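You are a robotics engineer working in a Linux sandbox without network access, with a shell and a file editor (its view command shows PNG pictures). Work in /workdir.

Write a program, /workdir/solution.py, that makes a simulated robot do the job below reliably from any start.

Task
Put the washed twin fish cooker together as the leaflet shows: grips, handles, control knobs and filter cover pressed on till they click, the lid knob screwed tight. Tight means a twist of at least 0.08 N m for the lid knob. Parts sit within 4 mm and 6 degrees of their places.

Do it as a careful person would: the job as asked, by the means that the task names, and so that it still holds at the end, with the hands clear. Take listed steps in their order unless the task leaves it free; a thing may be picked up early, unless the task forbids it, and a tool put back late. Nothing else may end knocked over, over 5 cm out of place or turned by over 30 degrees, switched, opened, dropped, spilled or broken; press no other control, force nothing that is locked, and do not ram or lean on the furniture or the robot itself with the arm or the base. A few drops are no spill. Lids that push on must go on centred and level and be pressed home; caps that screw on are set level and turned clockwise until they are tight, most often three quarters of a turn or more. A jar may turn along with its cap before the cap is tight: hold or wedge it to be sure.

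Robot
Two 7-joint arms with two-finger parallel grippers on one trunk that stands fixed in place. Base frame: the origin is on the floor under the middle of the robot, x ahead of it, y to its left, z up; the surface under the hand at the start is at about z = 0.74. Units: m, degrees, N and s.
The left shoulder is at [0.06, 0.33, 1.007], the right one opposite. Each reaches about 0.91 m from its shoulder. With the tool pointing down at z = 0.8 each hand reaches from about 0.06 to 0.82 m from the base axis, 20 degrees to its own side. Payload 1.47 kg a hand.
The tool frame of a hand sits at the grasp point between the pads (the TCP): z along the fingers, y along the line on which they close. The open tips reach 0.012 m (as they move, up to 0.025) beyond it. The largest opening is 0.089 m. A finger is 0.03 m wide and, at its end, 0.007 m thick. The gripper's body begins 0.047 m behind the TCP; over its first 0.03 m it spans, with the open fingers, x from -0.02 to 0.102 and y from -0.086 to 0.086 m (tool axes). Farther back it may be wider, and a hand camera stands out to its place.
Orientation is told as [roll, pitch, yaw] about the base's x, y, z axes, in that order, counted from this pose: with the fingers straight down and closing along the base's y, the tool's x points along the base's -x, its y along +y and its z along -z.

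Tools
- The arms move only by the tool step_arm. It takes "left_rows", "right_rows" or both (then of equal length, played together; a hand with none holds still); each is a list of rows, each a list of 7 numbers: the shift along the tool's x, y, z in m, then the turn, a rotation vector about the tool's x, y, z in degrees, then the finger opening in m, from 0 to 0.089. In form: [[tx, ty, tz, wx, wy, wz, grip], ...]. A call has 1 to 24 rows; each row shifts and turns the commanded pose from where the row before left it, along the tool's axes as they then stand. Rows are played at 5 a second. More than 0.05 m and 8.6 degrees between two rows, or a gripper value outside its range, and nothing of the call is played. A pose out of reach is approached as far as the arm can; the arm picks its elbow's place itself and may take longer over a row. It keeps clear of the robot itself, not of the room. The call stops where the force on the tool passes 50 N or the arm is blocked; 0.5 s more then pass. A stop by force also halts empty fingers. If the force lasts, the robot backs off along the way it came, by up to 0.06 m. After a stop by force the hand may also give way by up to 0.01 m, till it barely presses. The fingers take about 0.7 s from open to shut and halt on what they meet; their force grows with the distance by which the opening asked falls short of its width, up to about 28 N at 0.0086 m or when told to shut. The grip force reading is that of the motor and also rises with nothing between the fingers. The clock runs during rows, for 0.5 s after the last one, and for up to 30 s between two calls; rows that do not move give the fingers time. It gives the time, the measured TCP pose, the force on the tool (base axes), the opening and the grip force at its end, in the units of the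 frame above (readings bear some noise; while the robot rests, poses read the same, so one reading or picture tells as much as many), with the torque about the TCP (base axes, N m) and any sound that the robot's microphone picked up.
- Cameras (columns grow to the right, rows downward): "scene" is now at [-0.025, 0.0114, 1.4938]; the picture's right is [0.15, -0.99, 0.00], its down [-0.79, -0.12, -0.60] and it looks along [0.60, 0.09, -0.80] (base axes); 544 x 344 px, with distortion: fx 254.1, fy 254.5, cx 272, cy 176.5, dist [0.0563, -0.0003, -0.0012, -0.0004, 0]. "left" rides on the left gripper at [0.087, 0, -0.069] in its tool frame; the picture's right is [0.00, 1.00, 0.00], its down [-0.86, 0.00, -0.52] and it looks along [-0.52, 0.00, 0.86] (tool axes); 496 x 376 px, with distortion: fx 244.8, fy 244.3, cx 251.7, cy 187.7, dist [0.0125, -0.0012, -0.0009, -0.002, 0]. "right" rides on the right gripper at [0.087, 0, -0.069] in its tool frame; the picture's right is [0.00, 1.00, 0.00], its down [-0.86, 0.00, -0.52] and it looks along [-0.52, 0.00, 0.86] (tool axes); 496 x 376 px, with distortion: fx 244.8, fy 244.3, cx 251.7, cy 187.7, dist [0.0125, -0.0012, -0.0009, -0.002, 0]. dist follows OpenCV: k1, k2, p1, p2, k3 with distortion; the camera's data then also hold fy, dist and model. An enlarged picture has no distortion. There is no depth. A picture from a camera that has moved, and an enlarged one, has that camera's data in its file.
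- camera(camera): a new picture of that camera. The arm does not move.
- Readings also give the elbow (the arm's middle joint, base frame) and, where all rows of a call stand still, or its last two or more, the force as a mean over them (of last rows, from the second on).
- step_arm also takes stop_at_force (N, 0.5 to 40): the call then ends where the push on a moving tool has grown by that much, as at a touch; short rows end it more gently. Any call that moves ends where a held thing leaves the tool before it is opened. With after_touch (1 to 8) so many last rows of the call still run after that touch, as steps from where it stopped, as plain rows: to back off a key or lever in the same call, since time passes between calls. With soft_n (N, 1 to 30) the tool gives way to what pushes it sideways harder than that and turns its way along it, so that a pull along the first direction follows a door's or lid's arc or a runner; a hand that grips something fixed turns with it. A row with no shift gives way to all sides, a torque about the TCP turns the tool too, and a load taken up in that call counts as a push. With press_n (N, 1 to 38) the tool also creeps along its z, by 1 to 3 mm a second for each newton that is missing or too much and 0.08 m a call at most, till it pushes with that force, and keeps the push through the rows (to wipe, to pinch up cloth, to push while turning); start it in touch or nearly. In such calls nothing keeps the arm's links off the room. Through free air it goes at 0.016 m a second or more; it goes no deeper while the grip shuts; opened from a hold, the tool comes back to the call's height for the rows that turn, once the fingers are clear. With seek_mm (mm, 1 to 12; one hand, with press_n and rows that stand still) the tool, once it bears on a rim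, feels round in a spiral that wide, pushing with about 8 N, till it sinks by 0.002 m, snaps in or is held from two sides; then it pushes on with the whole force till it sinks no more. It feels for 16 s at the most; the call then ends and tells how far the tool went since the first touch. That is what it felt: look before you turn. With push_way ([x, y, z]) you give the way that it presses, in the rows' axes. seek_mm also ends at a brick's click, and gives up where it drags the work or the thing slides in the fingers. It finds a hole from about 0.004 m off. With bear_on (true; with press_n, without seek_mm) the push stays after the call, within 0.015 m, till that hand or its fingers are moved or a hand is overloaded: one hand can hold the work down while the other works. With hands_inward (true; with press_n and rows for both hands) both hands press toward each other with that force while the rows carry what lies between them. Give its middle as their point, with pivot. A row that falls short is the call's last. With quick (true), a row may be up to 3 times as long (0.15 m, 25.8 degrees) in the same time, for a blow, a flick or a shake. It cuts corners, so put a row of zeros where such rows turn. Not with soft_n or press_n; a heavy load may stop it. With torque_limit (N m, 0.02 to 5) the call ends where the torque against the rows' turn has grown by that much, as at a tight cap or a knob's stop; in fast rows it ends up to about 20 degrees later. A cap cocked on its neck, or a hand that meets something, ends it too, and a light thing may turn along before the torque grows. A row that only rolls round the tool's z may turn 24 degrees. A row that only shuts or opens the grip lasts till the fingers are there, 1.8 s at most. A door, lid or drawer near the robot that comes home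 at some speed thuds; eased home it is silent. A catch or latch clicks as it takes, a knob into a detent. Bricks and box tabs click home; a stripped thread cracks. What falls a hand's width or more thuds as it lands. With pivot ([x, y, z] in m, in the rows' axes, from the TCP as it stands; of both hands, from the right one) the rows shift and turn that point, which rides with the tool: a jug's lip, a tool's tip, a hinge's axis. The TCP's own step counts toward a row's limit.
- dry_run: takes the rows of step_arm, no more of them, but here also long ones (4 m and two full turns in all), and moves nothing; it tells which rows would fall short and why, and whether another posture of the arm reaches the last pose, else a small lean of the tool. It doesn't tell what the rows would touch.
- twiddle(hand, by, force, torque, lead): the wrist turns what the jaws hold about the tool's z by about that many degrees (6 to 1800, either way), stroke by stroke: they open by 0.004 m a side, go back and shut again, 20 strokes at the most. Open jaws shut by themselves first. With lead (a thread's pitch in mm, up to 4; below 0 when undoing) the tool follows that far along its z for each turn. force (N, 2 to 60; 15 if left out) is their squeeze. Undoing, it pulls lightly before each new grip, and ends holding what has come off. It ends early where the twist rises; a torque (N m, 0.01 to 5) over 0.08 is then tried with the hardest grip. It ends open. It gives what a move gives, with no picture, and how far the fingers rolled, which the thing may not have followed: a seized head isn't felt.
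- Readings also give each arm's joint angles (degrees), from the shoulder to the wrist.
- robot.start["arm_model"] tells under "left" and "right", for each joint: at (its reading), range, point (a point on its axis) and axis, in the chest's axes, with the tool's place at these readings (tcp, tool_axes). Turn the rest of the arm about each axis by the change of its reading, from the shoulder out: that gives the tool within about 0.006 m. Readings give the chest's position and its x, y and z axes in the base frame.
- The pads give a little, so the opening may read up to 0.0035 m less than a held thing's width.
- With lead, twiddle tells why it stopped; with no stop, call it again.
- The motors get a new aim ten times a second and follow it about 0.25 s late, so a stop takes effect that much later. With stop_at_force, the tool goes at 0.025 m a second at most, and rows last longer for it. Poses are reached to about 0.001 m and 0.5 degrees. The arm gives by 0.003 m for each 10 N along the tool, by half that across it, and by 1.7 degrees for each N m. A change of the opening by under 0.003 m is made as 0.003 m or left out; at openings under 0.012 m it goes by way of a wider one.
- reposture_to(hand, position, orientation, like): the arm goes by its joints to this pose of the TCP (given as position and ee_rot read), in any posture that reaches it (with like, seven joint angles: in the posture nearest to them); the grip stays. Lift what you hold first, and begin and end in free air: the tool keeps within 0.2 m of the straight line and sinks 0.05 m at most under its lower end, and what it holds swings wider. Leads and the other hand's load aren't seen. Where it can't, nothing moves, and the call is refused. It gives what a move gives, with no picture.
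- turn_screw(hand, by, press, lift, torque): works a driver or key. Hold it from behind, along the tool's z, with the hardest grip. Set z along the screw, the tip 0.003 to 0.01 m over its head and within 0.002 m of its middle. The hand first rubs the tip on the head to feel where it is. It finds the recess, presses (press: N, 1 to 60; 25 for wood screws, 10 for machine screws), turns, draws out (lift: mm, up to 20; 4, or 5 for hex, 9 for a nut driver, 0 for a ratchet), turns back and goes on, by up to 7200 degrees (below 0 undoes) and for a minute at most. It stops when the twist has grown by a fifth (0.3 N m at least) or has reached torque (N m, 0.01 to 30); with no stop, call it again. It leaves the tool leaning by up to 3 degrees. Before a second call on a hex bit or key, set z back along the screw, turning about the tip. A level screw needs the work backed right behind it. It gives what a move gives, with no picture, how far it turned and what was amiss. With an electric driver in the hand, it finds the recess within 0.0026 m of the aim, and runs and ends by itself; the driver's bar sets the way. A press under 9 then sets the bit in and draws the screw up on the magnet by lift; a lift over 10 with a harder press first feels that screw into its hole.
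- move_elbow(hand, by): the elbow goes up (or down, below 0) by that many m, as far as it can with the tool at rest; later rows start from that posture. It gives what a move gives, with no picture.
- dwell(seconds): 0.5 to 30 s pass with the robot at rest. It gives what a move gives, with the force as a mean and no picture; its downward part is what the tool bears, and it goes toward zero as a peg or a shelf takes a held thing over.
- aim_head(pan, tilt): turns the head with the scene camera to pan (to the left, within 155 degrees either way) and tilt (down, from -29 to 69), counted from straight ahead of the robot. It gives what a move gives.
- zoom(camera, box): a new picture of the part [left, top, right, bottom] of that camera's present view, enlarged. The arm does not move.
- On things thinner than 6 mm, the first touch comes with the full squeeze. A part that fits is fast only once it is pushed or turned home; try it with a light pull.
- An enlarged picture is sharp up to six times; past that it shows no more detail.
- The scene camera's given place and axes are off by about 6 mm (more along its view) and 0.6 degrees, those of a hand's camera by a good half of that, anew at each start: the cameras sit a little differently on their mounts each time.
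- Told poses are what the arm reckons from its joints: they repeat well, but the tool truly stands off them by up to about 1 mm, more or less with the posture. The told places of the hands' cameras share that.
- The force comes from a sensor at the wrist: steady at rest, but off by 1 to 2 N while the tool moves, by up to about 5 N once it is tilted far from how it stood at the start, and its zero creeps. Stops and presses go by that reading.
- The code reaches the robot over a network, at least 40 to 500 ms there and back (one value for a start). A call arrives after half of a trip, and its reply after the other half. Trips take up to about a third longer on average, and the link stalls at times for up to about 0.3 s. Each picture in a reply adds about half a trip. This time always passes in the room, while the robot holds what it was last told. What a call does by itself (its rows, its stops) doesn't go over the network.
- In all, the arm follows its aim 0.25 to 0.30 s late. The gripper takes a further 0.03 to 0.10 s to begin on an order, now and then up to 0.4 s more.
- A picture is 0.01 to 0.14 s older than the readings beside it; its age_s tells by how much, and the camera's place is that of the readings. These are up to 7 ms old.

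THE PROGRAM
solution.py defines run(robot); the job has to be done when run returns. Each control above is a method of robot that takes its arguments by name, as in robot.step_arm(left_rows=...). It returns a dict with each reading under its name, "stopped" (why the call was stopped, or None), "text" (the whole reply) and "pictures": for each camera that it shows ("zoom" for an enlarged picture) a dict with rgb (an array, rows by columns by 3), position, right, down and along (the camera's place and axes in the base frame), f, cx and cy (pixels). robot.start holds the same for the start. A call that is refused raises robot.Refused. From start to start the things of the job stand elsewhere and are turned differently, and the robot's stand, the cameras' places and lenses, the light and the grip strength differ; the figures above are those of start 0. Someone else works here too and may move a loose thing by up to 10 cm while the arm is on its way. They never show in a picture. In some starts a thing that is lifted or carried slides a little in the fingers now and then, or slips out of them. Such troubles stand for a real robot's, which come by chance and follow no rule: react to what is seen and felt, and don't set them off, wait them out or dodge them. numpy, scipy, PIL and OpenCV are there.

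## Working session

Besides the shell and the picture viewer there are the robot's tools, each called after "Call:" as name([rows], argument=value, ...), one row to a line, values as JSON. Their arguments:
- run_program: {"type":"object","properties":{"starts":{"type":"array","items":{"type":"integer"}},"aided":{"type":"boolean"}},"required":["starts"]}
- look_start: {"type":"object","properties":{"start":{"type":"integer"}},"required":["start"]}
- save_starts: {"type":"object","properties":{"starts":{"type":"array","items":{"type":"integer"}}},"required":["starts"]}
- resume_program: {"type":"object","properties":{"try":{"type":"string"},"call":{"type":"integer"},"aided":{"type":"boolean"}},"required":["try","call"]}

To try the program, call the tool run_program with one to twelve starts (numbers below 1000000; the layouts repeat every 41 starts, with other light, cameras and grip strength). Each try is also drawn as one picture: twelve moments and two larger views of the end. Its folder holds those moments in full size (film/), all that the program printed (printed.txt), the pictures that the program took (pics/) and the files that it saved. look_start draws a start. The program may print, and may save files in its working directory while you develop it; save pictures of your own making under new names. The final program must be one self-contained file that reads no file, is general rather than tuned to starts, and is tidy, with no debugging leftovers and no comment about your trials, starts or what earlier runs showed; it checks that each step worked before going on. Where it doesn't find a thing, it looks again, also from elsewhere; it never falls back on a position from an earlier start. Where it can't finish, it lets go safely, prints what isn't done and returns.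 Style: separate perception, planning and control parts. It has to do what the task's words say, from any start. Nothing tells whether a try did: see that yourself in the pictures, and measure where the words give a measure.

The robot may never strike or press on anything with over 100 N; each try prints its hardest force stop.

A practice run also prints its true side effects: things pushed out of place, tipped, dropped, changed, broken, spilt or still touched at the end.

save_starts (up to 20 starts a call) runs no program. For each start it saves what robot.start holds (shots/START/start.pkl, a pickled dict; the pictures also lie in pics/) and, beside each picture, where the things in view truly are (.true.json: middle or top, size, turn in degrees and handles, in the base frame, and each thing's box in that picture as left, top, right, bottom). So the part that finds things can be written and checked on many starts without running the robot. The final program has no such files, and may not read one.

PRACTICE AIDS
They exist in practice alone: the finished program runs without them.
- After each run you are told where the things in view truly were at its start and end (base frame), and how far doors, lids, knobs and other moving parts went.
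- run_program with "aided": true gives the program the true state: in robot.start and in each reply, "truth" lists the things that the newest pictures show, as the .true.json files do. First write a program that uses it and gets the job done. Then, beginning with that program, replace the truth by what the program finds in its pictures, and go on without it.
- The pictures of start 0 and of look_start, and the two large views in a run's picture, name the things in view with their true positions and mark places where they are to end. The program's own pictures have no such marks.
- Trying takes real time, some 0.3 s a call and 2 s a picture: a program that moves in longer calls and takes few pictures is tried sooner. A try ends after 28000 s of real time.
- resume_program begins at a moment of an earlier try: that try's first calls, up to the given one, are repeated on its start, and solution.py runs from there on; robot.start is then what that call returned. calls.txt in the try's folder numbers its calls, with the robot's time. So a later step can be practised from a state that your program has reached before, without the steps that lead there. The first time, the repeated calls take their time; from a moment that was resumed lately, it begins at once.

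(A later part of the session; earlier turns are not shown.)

```bash
cd /workdir && ls -la && cat solution.py && cat lab.py
```

```text
total 100
drwxr-xr-x  9 agent agent 4096 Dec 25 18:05 .
drwxr-xr-x 22 root  root  4096 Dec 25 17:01 ..
drwxr-xr-x  2 agent agent 4096 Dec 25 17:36 __pycache__
-rw-r--r--  1 agent agent 3369 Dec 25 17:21 ba.py
-rw-r--r--  1 agent agent 3236 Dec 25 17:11 devlib.py
-rw-r--r--  1 agent agent 6509 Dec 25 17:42 devshapes.py
-rw-r--r--  1 agent agent 4859 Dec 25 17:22 dimfit.py
-rw-r--r--  1 agent agent 4914 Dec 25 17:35 lab.py
-rwxr-xr-x  1 agent agent  148 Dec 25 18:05 lg.sh
-rw-r--r--  1 agent agent 1093 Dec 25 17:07 montage.py
-rw-r--r--  1 agent agent 1576 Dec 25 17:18 ortho.py
drwxr-xr-x  2 agent agent 4096 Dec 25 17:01 pics
-rw-r--r--  1 agent agent 1689 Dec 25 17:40 rect.py
drwxr-xr-x 17 agent agent 4096 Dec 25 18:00 runs
drwxr-xr-x 22 agent agent 4096 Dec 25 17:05 shots
-rw-r--r--  1 agent agent  309 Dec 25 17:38 shw.py
-rw-r--r--  1 agent agent 2407 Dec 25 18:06 solution.py
drwxr-xr-x  2 agent agent 4096 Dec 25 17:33 src
drwxr-xr-x  3 agent agent 4096 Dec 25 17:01 start0
drwxr-xr-x  2 agent agent 4096 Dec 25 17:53 tmp
import sys; sys.path.insert(0,'/workdir')
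from lab import *
def put(L,goal,g,names,H,above=0.02,z=0.98,presses=(),w=0.05,stop=4,h='left',mode='way'):
    L.up(z,h); L.pic(h,names=names[:1]); T=goal@g; A=T.copy(); A[2,3]=z
    L.via(A,h,still=1); L.go(raised(T,above+0.004),h,step=0.02,still=2,stop_at_force=10); L.go(raised(T,above),h,still=2); L.pic(h,names=names[:1],frame=H)
    L.go(raised(T,-0.01),h,step=0.003,stop_at_force=stop); L.pic(h,names=names[:1],frame=H)
    for n in presses:
        L.still(4,h,press_n=n,tag=f'press {n}',**(way(L,h) if mode=='way' else dict(soft_n=2)))
        if 'heard' in L.st['text']: break
    L.grip(w,h); L.up(z,h); L.pic(h,names=names,frame=H)

def way(L,h):
    T=L.T(h); r=T[:3,3]-L.A[h].shoulder; r[2]=0
    return dict(push_way=(T[:3,:3].T@unit(-UP-0.25*unit(r))).tolist())
def about(p,axis,deg):
    R=turn(axis,deg); p=np.array(p)*MM; return pose(p-R@p,R)
def ferry(L,obj,gs,st,w,names):
    g=L.pick(obj,gs,st,w,'right',0.84)
    put(L,st,g,names,None,0.005,0.88,(),w,h='right')
def run(robot):
    L=Lab(robot); H=FIT['housing']@mm(0.5,-0.5,0,0.3); D=H@mm(0,0.2,121,-0.3)
    goal=D@mm(0,22,11)
    g=L.pick(mm(480.4,-119.4,748),both(0,0,27,0),goal,0.06,z=0.9)
    L.up(0.97); L.via(raised(goal@g,0.06)); L.go(raised(goal@g,0.022),still=2); L.go(raised(goal@g,0.02),still=2); L.pic(names=['grease'],frame=D)
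    L.go(raised(goal@g,-0.005),step=0.002,stop_at_force=2); c=L.pic(names=['grease'],frame=D); L.pic(box=(170,170,330,290))
    L.grip(0.046); L.pic(names=['grease'],frame=D); L.up(0.97); L.pic(names=['grease'],frame=D)
    goal=D@mm(0,-42,11)
    g=L.pick(mm(480.1,-39.7,748),both(0,0,42,0),goal,0.055,z=0.9)
    L.up(0.97); L.via(raised(goal@g,0.06)); L.go(raised(goal@g,0.018),still=2); L.go(raised(goal@g,0.015),still=2); L.pic(names=['lid knob'],frame=D)
    L.go(raised(goal@g,-0.005),step=0.002,stop_at_force=3); L.pic(names=['lid knob'],frame=D)
    L.still(4,press_n=4); L.pic(names=['lid knob'],frame=D)
    for i in range(3):
        L.st=robot.twiddle(hand='left',by=720,force=15,torque=0.15,lead=1.25); L.brief('left','twiddle'); L.pic(names=['lid'],frame=D)
    L.w['left']=0.05
    L.up(0.97); L.pic(names=['lid'],frame=D)
    goal=D@mm(0,22,20)
    g=L.pick(mm(560.1,-80,748),both(0,0,21.5,90),goal,0.088,z=0.9)
    put(L,goal,g,['cover','lid'],D,0.014,0.97,(6,10,14,18,22),0.085)
    L.jump(hold(400,450,1100,180)); L.pic('scene')
import sys; sys.path.insert(0,'/workdir')
for _f in ('a_geometry','f_arm'): exec(open(f'/workdir/src/{_f}.py').read())
import pickle
DOWN=pose(rotation=np.diag([-1.,1,-1]))
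def hold(x,y,z,yaw): return flat(x*MM,y*MM,z*MM,yaw)@DOWN
def mm(x,y,z,yaw=0): return flat(x*MM,y*MM,z*MM,yaw)
FIT=pickle.load(open('/workdir/tmp/fit7.pkl','rb'))[1]
ST0=pickle.load(open('/workdir/shots/0/start.pkl','rb'))
class Lab:
    def __init__(s,robot):
        s.r=robot; s.st=robot.start; s.shots=[]
        if 'left_position' not in s.st: s.st=robot.dwell(seconds=0.5)
        chest=pose(ST0['chest position'],np.array(ST0['chest axes']).T)
        s.A={h:Arm(ST0['arm_model'][h],chest) for h in('left','right')}
        s.w={h:min(s.st[h+'_gripper_width'],0.089) for h in s.A}
    def T(s,h='left'): return pose(s.st[h+'_position'],Rotation.from_euler('xyz',s.st[h+'_ee_rot'],degrees=True).as_matrix())@DOWN
    def brief(s,h,tag='',T=None):
        st=s.st
        extra=[l for l in st['text'].split('\n') if not l.startswith(('left_','right_','chest','head','clock','stops so','left joints','right joints'))]
        e='' if T is None else 'err %s %s'%((difference(s.T(h),T)[:3]*1e3).round(1),np.degrees(difference(s.T(h),T)[3:]).round(1))
        print(f"{st['clock']:.0f}",tag,h[0],st[h+'_position'],'F',st[h+'_wrist_force'],'M',st[h+'_moment'],'w',st[h+'_gripper_width'],st[h+'_finger_force'],e,extra)
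    def best(s,Ts,h='left',sw=None):
        sw=(0 if h=='left' else 20) if sw is None else sw
        P=[s.A[h].solve(np.array(T),sw) for T in Ts]
        c=[np.abs(p.joints[:,6]).max() for p in P]; print('j7',np.round(c),'slack',[p.slack.min().round(3) for p in P])
        return int(np.argmin(c))
    def jump(s,T,h='left',sw=None):
        sw=(0 if h=='left' else 20) if sw is None else sw
        q=s.A[h].solve(T,sw).joints[0]
        e=Rotation.from_matrix((T@DOWN)[:3,:3]).as_euler('xyz',degrees=True)
        s.st=s.r.reposture_to(hand=h,position=T[:3,3].tolist(),orientation=e.tolist(),like=q.tolist()); s.brief(h,'jump',T)
    def rows(s,T0,T,w,step,deg):
        d=difference(T,T0); n=int(max(np.ceil(np.linalg.norm(d[:3])/step),np.ceil(np.degrees(np.linalg.norm(d[3:]))/deg),1))
        f=np.arange(n+1)/n
        if n>2: n=n+2; u=np.r_[0.25,0.7,np.ones(n-4),0.7,0.25]; f=np.r_[0,np.cumsum(u)]/u.sum()
        P=[nudged(T0,d*k) for k in f]; rows=[]
        for a,b in zip(P,P[1:]):
            r=inverse(a)@b; rows.append([*map(float,r[:3,3]),*map(float,np.degrees(Rotation.from_matrix(r[:3,:3]).as_rotvec())),float(w)])
        return rows
    def go(s,T,h='left',w=None,step=0.035,deg=7,tag='go',still=0,**kw):
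        if w is not None: s.w[h]=w
        rows=s.rows(s.T(h),T,s.w[h],step,deg)+[[0.]*6+[float(s.w[h])]]*still
        for i in range(0,len(rows),24):
            s.st=s.r.step_arm(**{h+'_rows':rows[i:i+24]},**kw)
            if s.st['stopped']: break
        s.brief(h,tag,T)
    def via(s,T,h='left',**kw):
        """go with a turn that keeps j7 off its limit"""
        T0=s.T(h); sw=0 if h=='left' else 20
        d=difference(T,T0); mid=nudged(T0,d/2); alt=pose(mid[:3,3],turn(UP,180)@mid[:3,:3])
        q0,q1=s.st[h+'_joint angles'][6],s.A[h].solve(T,sw).joints[0,6]
        m=[s.A[h].solve(x,sw).joints[0,6] for x in (mid,alt)]
        if abs(m[1]-(q0+q1)/2)<abs(m[0]-(q0+q1)/2): s.go(alt,h,**kw)
        s.go(T,h,**kw)
    def up(s,z,h='left',**kw):
        T=s.T(h); T[2,3]=z; s.go(T,h,**kw)
    def grip(s,w,h='left'):
        s.w[h]=w; s.st=s.r.step_arm(**{h+'_rows':[[0.]*6+[float(w)]]}); s.brief(h,'grip')
    def still(s,n,h='left',tag='still',**kw):
        s.st=s.r.step_arm(**{h+'_rows':[[0.]*6+[float(s.w[h])]]*n},**kw); s.brief(h,tag)
    def pic(s,h='left',names=(),tag='',box=None,frame=None):
        r=s.r.camera(camera=h) if box is None else s.r.zoom(camera=h,box=[int(round(b)) for b in box])
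        c=dict(r['pictures'][h if box is None else 'zoom'])
        c['rgb']=np.array(c['rgb']); c['tag']=tag; c['cam']=h; c['truth']=r.get('truth'); c['box']=box
        c['st']={k:v for k,v in s.st.items() if k.startswith(('left_','right_','head'))}
        s.shots.append(c); pickle.dump(s.shots,open('shots.pkl','wb'))
        tr=r.get('truth') or []
        if isinstance(tr,dict): tr=tr.get('things',[])
        for t in tr:
            if any(n in t['name'] for n in names):
                ex='' if frame is None else 'in frame %s yaw %.0f'%((apply(inverse(frame),t['centre'])*1e3).round(1),wrapped(t['yaw']-yaw_of(frame)))
                print('   TRUTH',t['name'],t['centre'],t['yaw'],'tilt',t['tilt'],t['foot_top_z'],ex)
        return c
    def pick(s,obj,gs,goal,w,h='left',z=0.98):
        k=s.best([[obj@g,goal@g] for g in gs],h); g=gs[k]; T=obj@g
        A=T.copy(); A[2,3]=z
        s.jump(A,h); s.go(raised(T,0.03),h,w=w); s.go(T,h,step=0.01,stop_at_force=10); s.grip(0,h)
        return g
def both(x,y,z,yaw): return [hold(x,y,z,yaw),hold(x,y,z,yaw+180)]
```

```bash
cd /workdir && wc -l src/* && cat src/a_geometry.py src/b_shape.py src/d_vision.py src/f_arm.py
```

```text
   96 src/a_geometry.py
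   92 src/b_shape.py
  141 src/d_vision.py
   90 src/f_arm.py
  419 total
"""Assembles the twin fish cooker in the order of its leaflet.

Parts of this file: geometry, models of the things, perception, planning, control, the job.
Lengths are in m and angles in degrees, except in the models, which are written in mm.
"""
import itertools
from dataclasses import dataclass, field

import cv2
import numpy as np
from scipy.ndimage import map_coordinates
from scipy.optimize import least_squares
from scipy.spatial.transform import Rotation

# ======================================================================================
# Geometry: poses are 4 x 4 matrices
# ======================================================================================

MM = 0.001
UP = np.array([0.0, 0.0, 1.0])


def pose(position=(0, 0, 0), rotation=np.eye(3)):
    result = np.eye(4)
    result[:3, :3], result[:3, 3] = rotation, position
    return result


def turn(axis, degrees):
    """The rotation matrix about an axis."""
    return Rotation.from_rotvec(unit(np.asarray(axis, float)) * np.radians(degrees)).as_matrix()


def flat(x, y, z, yaw=0.0):
    """An upright pose."""
    return pose((x, y, z), turn(UP, yaw))


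def inverse(p):
    return pose(-p[:3, :3].T @ p[:3, 3], p[:3, :3].T)


def apply(p, points):
    return np.asarray(points) @ p[:3, :3].T + p[:3, 3]


def shifted(p, shift):
    """The pose moved along the base's axes."""
    return pose(p[:3, 3] + shift, p[:3, :3])


def raised(p, height):
    return shifted(p, UP * height)


def nudged(p, step):
    """The pose shifted by step[:3] and turned about its origin by the rotation vector step[3:]."""
    return pose(p[:3, 3] + step[:3], Rotation.from_rotvec(step[3:]).as_matrix() @ p[:3, :3])


def difference(a, b):
    """The step that nudges b into a."""
    return np.r_[a[:3, 3] - b[:3, 3], Rotation.from_matrix(a[:3, :3] @ b[:3, :3].T).as_rotvec()]


def unit(v):
    return v / np.maximum(np.linalg.norm(v, axis=-1, keepdims=True), 1e-12)


def heading(v):
    return np.degrees(np.arctan2(v[1], v[0]))


def yaw_of(p):
    return heading(p[:3, 0])


def tilt_of(p):
    return np.degrees(np.arccos(np.clip(p[2, 2], -1, 1)))


def wrapped(degrees, period=360):
    return (degrees + period / 2) % period - period / 2


def levelled(p):
    """The pose stood upright by the shortest turn."""
    axis = np.cross(p[:3, 2], UP)
    return pose(p[:3, 3], turn(axis, tilt_of(p)) @ p[:3, :3])


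def gap(a, b):
    """The distance and the angle between two poses."""
    step = difference(a, b)
    return np.linalg.norm(step[:3]), np.degrees(np.linalg.norm(step[3:]))


# ======================================================================================
# Models: what each thing looks like, the room it takes, where it is held and where it goes
# ======================================================================================


def rectangle(x0, x1, y0, y1, corner=0.0):
    """A counter-clockwise outline, with rounded corners if asked."""
    if not corner:
        return np.array([(x1, y1), (x0, y1), (x0, y0), (x1, y0)], float)
    centres = rectangle(x0 + corner, x1 - corner, y0 + corner, y1 - corner)
    angles = np.radians(90 * np.arange(4)[:, None] + np.linspace(0, 90, 4))
    return (centres[:, None] + corner * np.stack([np.cos(angles), np.sin(angles)], -1)).reshape(-1, 2)


def centred(width, depth, corner=0.0, x=0.0, y=0.0):
    return rectangle(x - width / 2, x + width / 2, y - depth / 2, y + depth / 2, corner)


def circle(radius, x=0.0, y=0.0, count=24):
    angles = np.linspace(0, 2 * np.pi, count, endpoint=False)
    return np.c_[x + radius * np.cos(angles), y + radius * np.sin(angles)]


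class Shape:
    """Points along a thing's edges, and boxes that fill it. Given in mm, kept in m.

    A point lies on the axis of its edge's rounding and knows the two faces that meet there.
    Its shade is +1 where the thing is darker than what shows beyond the edge, -1 where it is
    lighter and 0 where that depends on the light.
    """

    def __init__(self, spacing):
        self.spacing = spacing
        self.rows = np.zeros((0, 15))
        self.boxes = np.zeros((0, 2, 3))

    def line(self, start, end, face_a, face_b, radius=0.0, shade=0, crease=False):
        start, end = np.asarray(start, float), np.asarray(end, float)
        count = max(1, int(np.linalg.norm(end - start) / self.spacing + 0.537))
        points = start + (np.arange(count)[:, None] + 0.5) / count * (end - start)
        rest = np.r_[unit(end - start), face_a, face_b, radius * MM, shade, crease]
        self.rows = np.vstack([self.rows, np.c_[points * MM, np.tile(rest, (count, 1))]])

    def prism(self, outline, z0, z1, radius=0.0, shade=0, crease=False, foot=True):
        """The edges of an upright prism; a clockwise outline gives those of a hole."""
        along = unit(np.roll(outline, -1, 0) - outline)
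        out = np.c_[along[:, 1], -along[:, 0], np.zeros(len(outline))]
        before = np.roll(out, 1, 0)
        inset = outline - radius * ((out + before) / (1 + (out * before).sum(1, keepdims=True)))[:, :2]
        for a, b, face, previous in zip(inset, np.roll(inset, -1, 0), out, before):
            self.line([*a, z1 - radius], [*b, z1 - radius], face, UP, radius, shade, crease)
            if foot:
                self.line([*a, z0 + radius], [*b, z0 + radius], face, -UP, radius, shade)
            if np.cross(previous, face)[2] > 0 and z1 - z0 > 2 * radius + self.spacing:
                self.line([*a, z0 + radius], [*a, z1 - radius], previous, face, radius, shade)

    def block(self, x0, x1, y0, y1, z0, z1, radius=0.0, **style):
        self.prism(rectangle(x0, x1, y0, y1, radius * 1.01), z0, z1, radius, **style)
        self.solid(x0, x1, y0, y1, z0, z1)

    def post(self, x, y, diameter, z0, z1, radius=0.0, **style):
        self.prism(circle(diameter / 2, x, y, 24 if diameter > 12 else 12), z0, z1, radius, **style)
        for a, b in ((0.46, 0.19), (0.35, 0.35), (0.19, 0.46)):
            self.solid(x - a * diameter, x + a * diameter, y - b * diameter, y + b * diameter, z0, z1)

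    def paint(self, outline, z, shade):
        """The border of a mark on a level face."""
        for a, b in zip(outline, np.roll(outline, -1, 0)):
            out = unit(np.array([b[1] - a[1], a[0] - b[0], 0.0]))
            self.line([*a, z], [*b, z], unit(UP + 0.05 * out), UP, 0.0, shade, True)

    def tube(self, points, diameter, bend, shade=0):
        """The straight runs of a tube whose runs follow the axes."""
        for a, b in itertools.pairwise(np.array(points, float)):
            along = unit(b - a)
            u = np.roll(np.abs(along), 1)
            v = np.cross(along, u)
            for face_a, face_b in ((u, v), (v, -u), (-u, -v), (-v, u)):
                self.line(a + bend * along, b - bend * along, face_a, face_b, diameter / 2, shade)
            self.solid(*np.c_[np.minimum(a, b) - 0.35 * diameter, np.maximum(a, b) + 0.35 * diameter].ravel())

    def solid(self, x0, x1, y0, y1, z0, z1):
        self.boxes = np.vstack([self.boxes, np.array([[[x0, y0, z0], [x1, y1, z1]]]) * MM])

    def walls(self, outer, inner, z0, z1):
        """Fills the room between two rectangles."""
        (x0, y0), (x1, y1) = outer.min(0), outer.max(0)
        (u0, v0), (u1, v1) = inner.min(0), inner.max(0)
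        for box in ((x0, u0, v0, v1), (u1, x1, v0, v1), (u0, u1, y0, v0), (u0, u1, v1, y1)):
            self.solid(*box, z0, z1)


# ======================================================================================
# Perception
# ======================================================================================


class View:
    """A picture as a pinhole camera, with the things that may hide others in it."""

    def __init__(self, picture, camera_pose):
        rgb = np.ascontiguousarray(picture["rgb"])
        self.f = picture["f"]
        self.centre = np.array([picture["cx"], picture["cy"]]) - 0.5
        if "dist" in picture:
            pinhole = np.array([[self.f, 0, self.centre[0]], [0, self.f, self.centre[1]], [0, 0, 1]])
            lens = pinhole.copy()
            lens[1, 1] = picture.get("fy", self.f)
            maps = cv2.initUndistortRectifyMap(lens, np.array(picture["dist"], float), None, pinhole,
                                               rgb.shape[1::-1], cv2.CV_32FC1)
            rgb = cv2.remap(rgb, *maps, cv2.INTER_CUBIC, borderMode=cv2.BORDER_REPLICATE)
        self.rgb = rgb
        self.size = np.array(rgb.shape[1::-1])
        self.smooth = cv2.GaussianBlur(np.sqrt(rgb.astype(np.float32) + 8) * 16, (0, 0), 0.8)
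        self.pose = camera_pose
        self.blockers = []

    @property
    def eye(self):
        return self.pose[:3, 3]

    def project(self, points):
        """Pixels and depths of points."""
        local = (np.asarray(points) - self.eye) @ self.pose[:3, :3]
        depth = np.maximum(local[..., 2:], 1e-3)
        return self.centre + self.f * local[..., :2] / depth, depth[..., 0]

    def rays(self, pixels):
        local = (np.asarray(pixels, float) - self.centre) / self.f
        return np.concatenate([local, np.ones_like(local[..., :1])], -1) @ self.pose[:3, :3].T

    def on_level(self, pixels, z):
        rays = self.rays(pixels)
        return self.eye + rays * (z - self.eye[2]) / rays[..., 2:]

    def inside(self, pixels, margin=3):
        return ((pixels >= margin) & (pixels <= self.size - 1 - margin)).all(-1)

    def sample(self, image, pixels):
        pixels = pixels.astype(np.float32)
        return cv2.remap(image, pixels[..., 0], pixels[..., 1], cv2.INTER_LINEAR, borderMode=cv2.BORDER_REPLICATE)

    def blocked(self, points):
        result = np.zeros(len(points), bool)
        for boxes, place in self.blockers:
            back = inverse(place)
            result |= hidden(apply(back, points), apply(back, self.eye), boxes)
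        return result


def hidden(points, eye, boxes, shrink=0.0):
    """Which points lie behind one of the boxes."""
    if not len(boxes) or not len(points):
        return np.zeros(len(points), bool)
    inset = np.minimum(shrink, 0.4 * (boxes[:, 1] - boxes[:, 0]))
    slope = 1 / ((eye - points) + 1e-12)[:, None]
    a = (boxes[:, 0] + inset - points[:, None]) * slope
    b = (boxes[:, 1] - inset - points[:, None]) * slope
    enter, leave = np.minimum(a, b).max(2), np.maximum(a, b).min(2)
    return ((enter < leave) & (leave > 0) & (enter < 1)).any(1)


@dataclass
class Edges:
    """The edge points of a shape that one view should show."""
    rows: np.ndarray
    points: np.ndarray
    pixels: np.ndarray
    normals: np.ndarray
    depths: np.ndarray
    shades: np.ndarray


def edge_points(rows, eye):
    """Where the edges show from an eye, and the outward direction across each."""
    across = unit(np.cross(rows[:, 3:6], eye - rows[:, :3]))
    to_eye = unit(eye - rows[:, :3])
    both = ((rows[:, 6:9] * to_eye).sum(1) > 0) & ((rows[:, 9:12] * to_eye).sum(1) > 0)
    outward = rows[:, 6:9] + np.where(both, -1, 1)[:, None] * rows[:, 9:12]
    across *= np.sign((across * outward).sum(1))[:, None]
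    bulge = np.where(both[:, None], unit(rows[:, 6:9] + rows[:, 9:12]), across)
    return rows[:, :3] + rows[:, 12:13] * bulge, across


def visible_edges(shape, place, view):
    rows = shape.rows
    eye = apply(inverse(place), view.eye)
    to_eye = unit(eye - rows[:, :3])
    a, b = (rows[:, 6:9] * to_eye).sum(1), (rows[:, 9:12] * to_eye).sum(1)
    shown = ((a > 0) != (b > 0)) | ((rows[:, 14] > 0) & (np.minimum(a, b) > 0.15))
    index = np.flatnonzero(shown & (np.abs((rows[:, 3:6] * to_eye).sum(1)) < 0.97))
    local, across = edge_points(rows[index], eye)
    points = apply(place, local)
    pixels, depths = view.project(points)
    keep = view.inside(pixels) & (depths > 0.02)
    keep[keep] = ~hidden(local[keep] + 0.4 * MM * across[keep], eye, shape.boxes, 0.3 * MM)
    keep[keep] = ~view.blocked(points[keep])
    index, points, pixels, across = index[keep], points[keep], pixels[keep], across[keep]
    along = unit(view.project(points + 1e-4 * rows[index, 3:6] @ place[:3, :3].T)[0] - pixels)
    outward = view.project(points + 1e-4 * across @ place[:3, :3].T)[0] - pixels
    normals = along[:, ::-1] * (1, -1)
    normals *= np.sign((normals * outward).sum(1))[:, None]
    plain_crease = (np.minimum(a, b)[index] > 0) & ((rows[index, 6:9] * rows[index, 9:12]).sum(1) < 0.9)
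    return Edges(index, points, pixels, normals, depths[keep], np.where(plain_crease, 0, rows[index, 13]))


def find_edges(view, edges, reach):
    """For each point, how many pixels along its normal the picture's edge lies, and its strength."""
    reaches = np.clip(reach * view.f / edges.depths, 1.6, 40)
    half = int(np.ceil(reaches.max())) + 2
    steps = np.arange(-half, half + 1.0)
    line = edges.pixels[:, None] + steps[:, None] * edges.normals[:, None]
    along = edges.normals[:, None, ::-1] * (1, -1)
    profile = sum(view.sample(view.smooth, line + k * along) for k in (-1.5, 0, 1.5)) / 3
    slope = (profile[:, 2:] - profile[:, :-2]) / 2
    steps = steps[1:-1]
    strength = np.sqrt((slope ** 2).mean(2))
    strength *= np.where(slope.mean(2) * edges.shades[:, None] < -0.3 * strength, 0.2, 1.0)
    left, middle, right = strength[:, :-2], strength[:, 1:-1], strength[:, 2:]
    near = steps[1:-1] / reaches[:, None]
    merit = np.sqrt(middle) * np.exp(-0.7 * near ** 2) * ((middle >= left) & (middle > right) & (np.abs(near) <= 1))
    best = (np.arange(len(merit)), merit.argmax(1))
    bend = np.minimum(left[best] - 2 * middle[best] + right[best], -1e-6)
    offsets = steps[1:-1][best[1]] + np.clip((left[best] - right[best]) / (2 * bend), -0.5, 0.5)
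    return offsets, np.where(merit[best] > 0, middle[best], 0.0)


def pixel_gradient(view, edges):
    """How far each point moves along its normal in the picture for a shift in the room."""
    slant = -((edges.pixels - view.centre) * edges.normals).sum(1, keepdims=True)
    return np.c_[view.f * edges.normals, slant] / edges.depths[:, None] @ view.pose[:3, :3].T


# ======================================================================================
# Planning
# ======================================================================================


def dot(a, b):
    return (a * b).sum(-1, keepdims=True)


def signed_angle(a, b, axis):
    return np.degrees(np.arctan2(dot(np.cross(a, b), axis), dot(a, b)))[..., 0]


@dataclass
class Postures:
    """Postures of one arm for a row of tool poses."""
    joints: np.ndarray
    elbows: np.ndarray
    wrists: np.ndarray
    slack: np.ndarray


class Arm:
    """The kinematics of one arm, taken from the robot's own description."""

    def __init__(self, description, chest):
        self.limits = np.array(description["range"], float)
        points = apply(chest, description["point"])
        axes = unit(np.array(description["axis"]) @ chest[:3, :3].T)
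        undo = np.eye(4)
        for i, reading in enumerate(description["at"]):
            points[i], axes[i] = apply(undo, points[i]), undo[:3, :3] @ axes[i]
            rotation = turn(axes[i], -reading)
            undo = pose(points[i] - rotation @ points[i], rotation) @ undo
        self.points, self.axes = points, axes
        self.stretched = undo @ chest @ pose(description["tcp"], np.array(description["tool_axes"]).T)
        self.shoulder = points[0]
        self.sense = np.sign(axes[:, 1] + axes[:, 2])
        self.upper, self.fore = (points[3] - points[0])[::2], (points[4] - points[3])[::2]
        self.hand = (self.stretched[:3, 3] - points[4])[::2]

    def forward(self, joints):
        """Tool poses, elbows and wrists for rows of joint angles."""
        joints = np.atleast_2d(joints)
        moved, marks = np.tile(np.eye(4), (len(joints), 1, 1)), []
        for point, axis, angles in zip(self.points, self.axes, joints.T):
            marks.append(moved[:, :3, :3] @ point + moved[:, :3, 3])
            link = np.tile(np.eye(4), (len(joints), 1, 1))
            link[:, :3, :3] = Rotation.from_rotvec(np.radians(angles)[:, None] * axis).as_matrix()
            link[:, :3, 3] = point - link[:, :3, :3] @ point
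            moved = moved @ link
        return moved @ self.stretched, marks[3], marks[4]

    def solve(self, tools, swivel):
        """Postures with the elbow up, swung to the left by the swivel; slack is the reach to spare."""
        tools = np.reshape(tools, (-1, 4, 4))
        forward = tools[:, :3, 2]
        heel = tools[:, :3, 3] - self.hand[1] * forward
        upper, fore = np.linalg.norm(self.upper), np.linalg.norm(self.fore)
        pitch_axis = unit(np.cross(heel - self.shoulder, forward))
        for _ in range(8):
            wrists = heel - self.hand[0] * np.cross(pitch_axis, forward)
            span = np.linalg.norm(wrists - self.shoulder, axis=1, keepdims=True)
            line = (wrists - self.shoulder) / span
            level = unit(np.cross(UP, line))
            lift = np.cos(np.radians(swivel)) * np.cross(line, level) + np.sin(np.radians(swivel)) * level
            hinge = np.cross(lift, line)
            cosine = np.clip((upper ** 2 + span ** 2 - fore ** 2) / (2 * upper * span), -1, 1)
            elbows = self.shoulder + upper * (cosine * line + np.sqrt(1 - cosine ** 2) * lift)
            upper_axis = self._link_axis(unit(elbows - self.shoulder), hinge, self.upper)
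            fore_axis = self._link_axis(unit(wrists - elbows), hinge, self.fore)
            pitch_axis = unit(np.cross(fore_axis, forward) + 0.15 * pitch_axis)
        shoulder_axis = unit(np.cross(UP, upper_axis) + 1e-6 * hinge)
        shoulder_axis *= np.where(dot(shoulder_axis, hinge) < -0.75, -1, 1) if swivel else np.sign(dot(shoulder_axis, hinge))
        joints = np.stack([signed_angle(np.array([0, 1.0, 0]), shoulder_axis, UP),
                           signed_angle(UP, upper_axis, shoulder_axis),
                           signed_angle(shoulder_axis, hinge, upper_axis),
                           signed_angle(upper_axis, fore_axis, hinge),
                           signed_angle(hinge, pitch_axis, fore_axis),
                           signed_angle(fore_axis, forward, pitch_axis),
                           signed_angle(pitch_axis, -tools[:, :3, 1], forward)], 1)
        return Postures(joints * self.sense, elbows, wrists, upper + fore - span[:, 0])

    @staticmethod
    def _link_axis(direction, hinge, link):
        """The roll axis of a link whose far joint is set off to the side."""
        side, length = unit(link)
        return length * direction - side * np.cross(hinge, direction)
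```

Call:
resume_program(try="016_start0", call=288, aided=true)

```text
start 0: the program ran to its end; ended at 701 s after 59 calls; force stops 0; side effects: none; picture: runs/017_start0/film.png
truly, at the start (base frame, m): fish cooker housing middle [0.631, 0.26, 0.802], turned -82.0 degrees; enamel oil pot middle [0.592, 0.857, 0.798], turned -174.0 degrees; heater unit middle [0.524, 0.561, 0.817], turned -92.0 degrees; element guard middle [0.53, -0.365, 0.778], turned 173.0 degrees; small fry basket middle [0.358, 0.142, 0.787], turned 98.0 degrees; small fry basket middle [0.339, -0.268, 0.795], turned 0.0 degrees; drip cup middle [0.344, 0.645, 0.768], turned -45.0 degrees; fish cooker lid middle [0.536, -0.055, 0.763], turned 0.0 degrees; grease filter middle [0.74, -0.13, 0.752], turned 0.0 degrees; charcoal filter middle [0.74, -0.2, 0.752], turned 0.0 degrees; red heat knob middle [0.284, 0.913, 0.755], turned -131.0 degrees; white timer knob middle [0.327, 0.796, 0.756], turned 178.0 degrees; basket handle middle [0.713, -0.013, 0.757], turned 0.0 degrees; side grip middle [0.332, 0.593, 0.76], turned -92.0 degrees; basket handle middle [0.767, -0.013, 0.757], turned 0.0 degrees; side grip middle [0.342, 0.493, 0.76], turned -36.0 degrees
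truly, at the end (base frame, m): fish cooker housing middle [0.631, 0.259, 0.802], turned -81.0 degrees; enamel oil pot middle [0.603, 0.261, 0.818], turned 98.0 degrees; heater unit middle [0.649, 0.269, 0.841], turned -81.0 degrees; element guard middle [0.6, 0.261, 0.816], turned -81.0 degrees; small fry basket middle [0.567, 0.31, 0.836], turned -81.0 degrees; small fry basket middle [0.58, 0.206, 0.836], turned -81.0 degrees; drip cup middle [0.344, 0.645, 0.768], turned -45.0 degrees; fish cooker lid middle [0.603, 0.261, 0.876], turned -83.0 degrees; grease filter middle [0.625, 0.264, 0.876], turned -83.0 degrees; charcoal filter middle [0.74, -0.2, 0.752], turned 0.0 degrees; red heat knob middle [0.284, 0.913, 0.755], turned -131.0 degrees; white timer knob middle [0.741, 0.244, 0.909], turned -83.0 degrees; basket handle middle [0.454, 0.293, 0.881], turned -81.0 degrees; side grip middle [0.605, 0.119, 0.842], turned -82.0 degrees; basket handle middle [0.467, 0.19, 0.881], turned -82.0 degrees; side grip middle [0.342, 0.493, 0.76], turned -36.0 degrees
8] [-0.1  0.1  0.2] []
671 go l [0.5596, -0.0792, 0.7992] F [0.0, -0.2, 0.8] M [0.05, 0.0, 0.02] w 0.0885 0.0 err [-0.5  0.8 -0.3] [ 0.2 -0.1 -0.4] []
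673 go l [0.5597, -0.0801, 0.7691] F [-0.1, -0.3, 0.6] M [0.05, -0.03, 0.01] w 0.0885 0.1 err [-0.4 -0.1 -0.4] [-0.2 -0.1  0.1] []
675 grip l [0.5596, -0.0804, 0.7692] F [0.0, 0.0, 0.7] M [0.02, -0.01, 0.01] w 0.074 27.7  []
678 go l [0.5601, -0.0799, 0.9693] F [0.1, 0.4, 0.3] M [-0.06, 0.01, 0.01] w 0.074 28.1 err [ 0.5  0.5 -0.7] [-0.   0.1 -0. ] []
   TRUTH filter cover [0.56, -0.079, 0.954] 0.0 tilt 0 [0.948, 0.96] 
682 go l [0.6256, 0.2644, 0.9707] F [-0.4, 0.2, 0.7] M [-0.03, -0.06, 0.0] w 0.074 27.6 err [-0.2 -0.7  0.7] [0.4 0.1 0.4] []
685 go l [0.6252, 0.2647, 0.9207] F [0.1, -0.2, 0.6] M [0.04, 0.01, 0.01] w 0.074 27.8 err [-0.6 -0.4  0.2] [-0.1 -0.1 -0.1] []
686 go l [0.6261, 0.266, 0.9164] F [-0.1, -0.3, 0.7] M [0.06, -0.02, 0.01] w 0.074 27.5 err [ 0.3  0.9 -0.1] [-0.1 -0.1 -0.1] []
   TRUTH filter cover [0.627, 0.266, 0.901] -82.0 tilt 0 [0.895, 0.908] in frame [-0.7 23.3 40. ] yaw -0
688 go l [0.6268, 0.2658, 0.9118] F [0.3, -0.4, 0.8] M [0.07, 0.03, 0.01] w 0.074 27.1 err [ 1.   0.7 19.3] [-0.1 -0.1 -0.1] ["stopped in row 5 (left hand): the force on the tool changed by as much as was asked; the commanded pose now lies on the row's line, as far along as the tool got"]
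   TRUTH filter cover [0.628, 0.266, 0.897] -82.0 tilt 0 [0.89, 0.903] in frame [-0.5 24.3 36. ] yaw -0
690 press 6 l [0.626, 0.2658, 0.9117] F [0.6, 0.0, 6.3] M [0.2, 0.19, 0.02] w 0.074 27.9  []
691 press 10 l [0.626, 0.2657, 0.9117] F [0.7, 0.8, 10.3] M [0.23, 0.28, 0.03] w 0.074 28.8  []
693 press 14 l [0.6262, 0.2657, 0.9115] F [1.7, 2.3, 12.6] M [-0.3, 0.26, 0.0] w 0.074 27.6  []
694 press 18 l [0.6262, 0.2656, 0.9113] F [1.2, -0.2, 17.0] M [0.14, 0.23, 0.03] w 0.074 28.3  []
696 press 22 l [0.6261, 0.2657, 0.9112] F [0.1, 0.2, 21.9] M [0.2, 0.19, 0.0] w 0.074 27.5  []
697 grip l [0.6266, 0.2657, 0.9107] F [0.1, 0.1, 0.6] M [-0.01, 0.01, 0.01] w 0.0853 0.1  []
698 go l [0.6219, 0.266, 0.9529] F [0.2, 0.2, 0.6] M [-0.02, 0.02, 0.01] w 0.0853 0.0 err [ -4.7   0.3 -17.1] [-0.1  1.   0. ] []
   TRUTH fish cooker lid [0.603, 0.261, 0.876] -83.0 tilt 0 [0.861, 0.89] in frame [ 0.9 -1.1 15. ] yaw -1
   TRUTH filter cover [0.629, 0.267, 0.896] -81.0 tilt 12 [0.881, 0.911] in frame [-1.4 25.5 35. ] yaw 1
700 jump l [0.4001, 0.4499, 1.0999] F [0.3, -0.3, 0.4] M [0.05, 0.03, 0.01] w 0.0853 0.1 err [ 0.1 -0.1 -0.1] [-0.2 -0.2 -0.2] []
```

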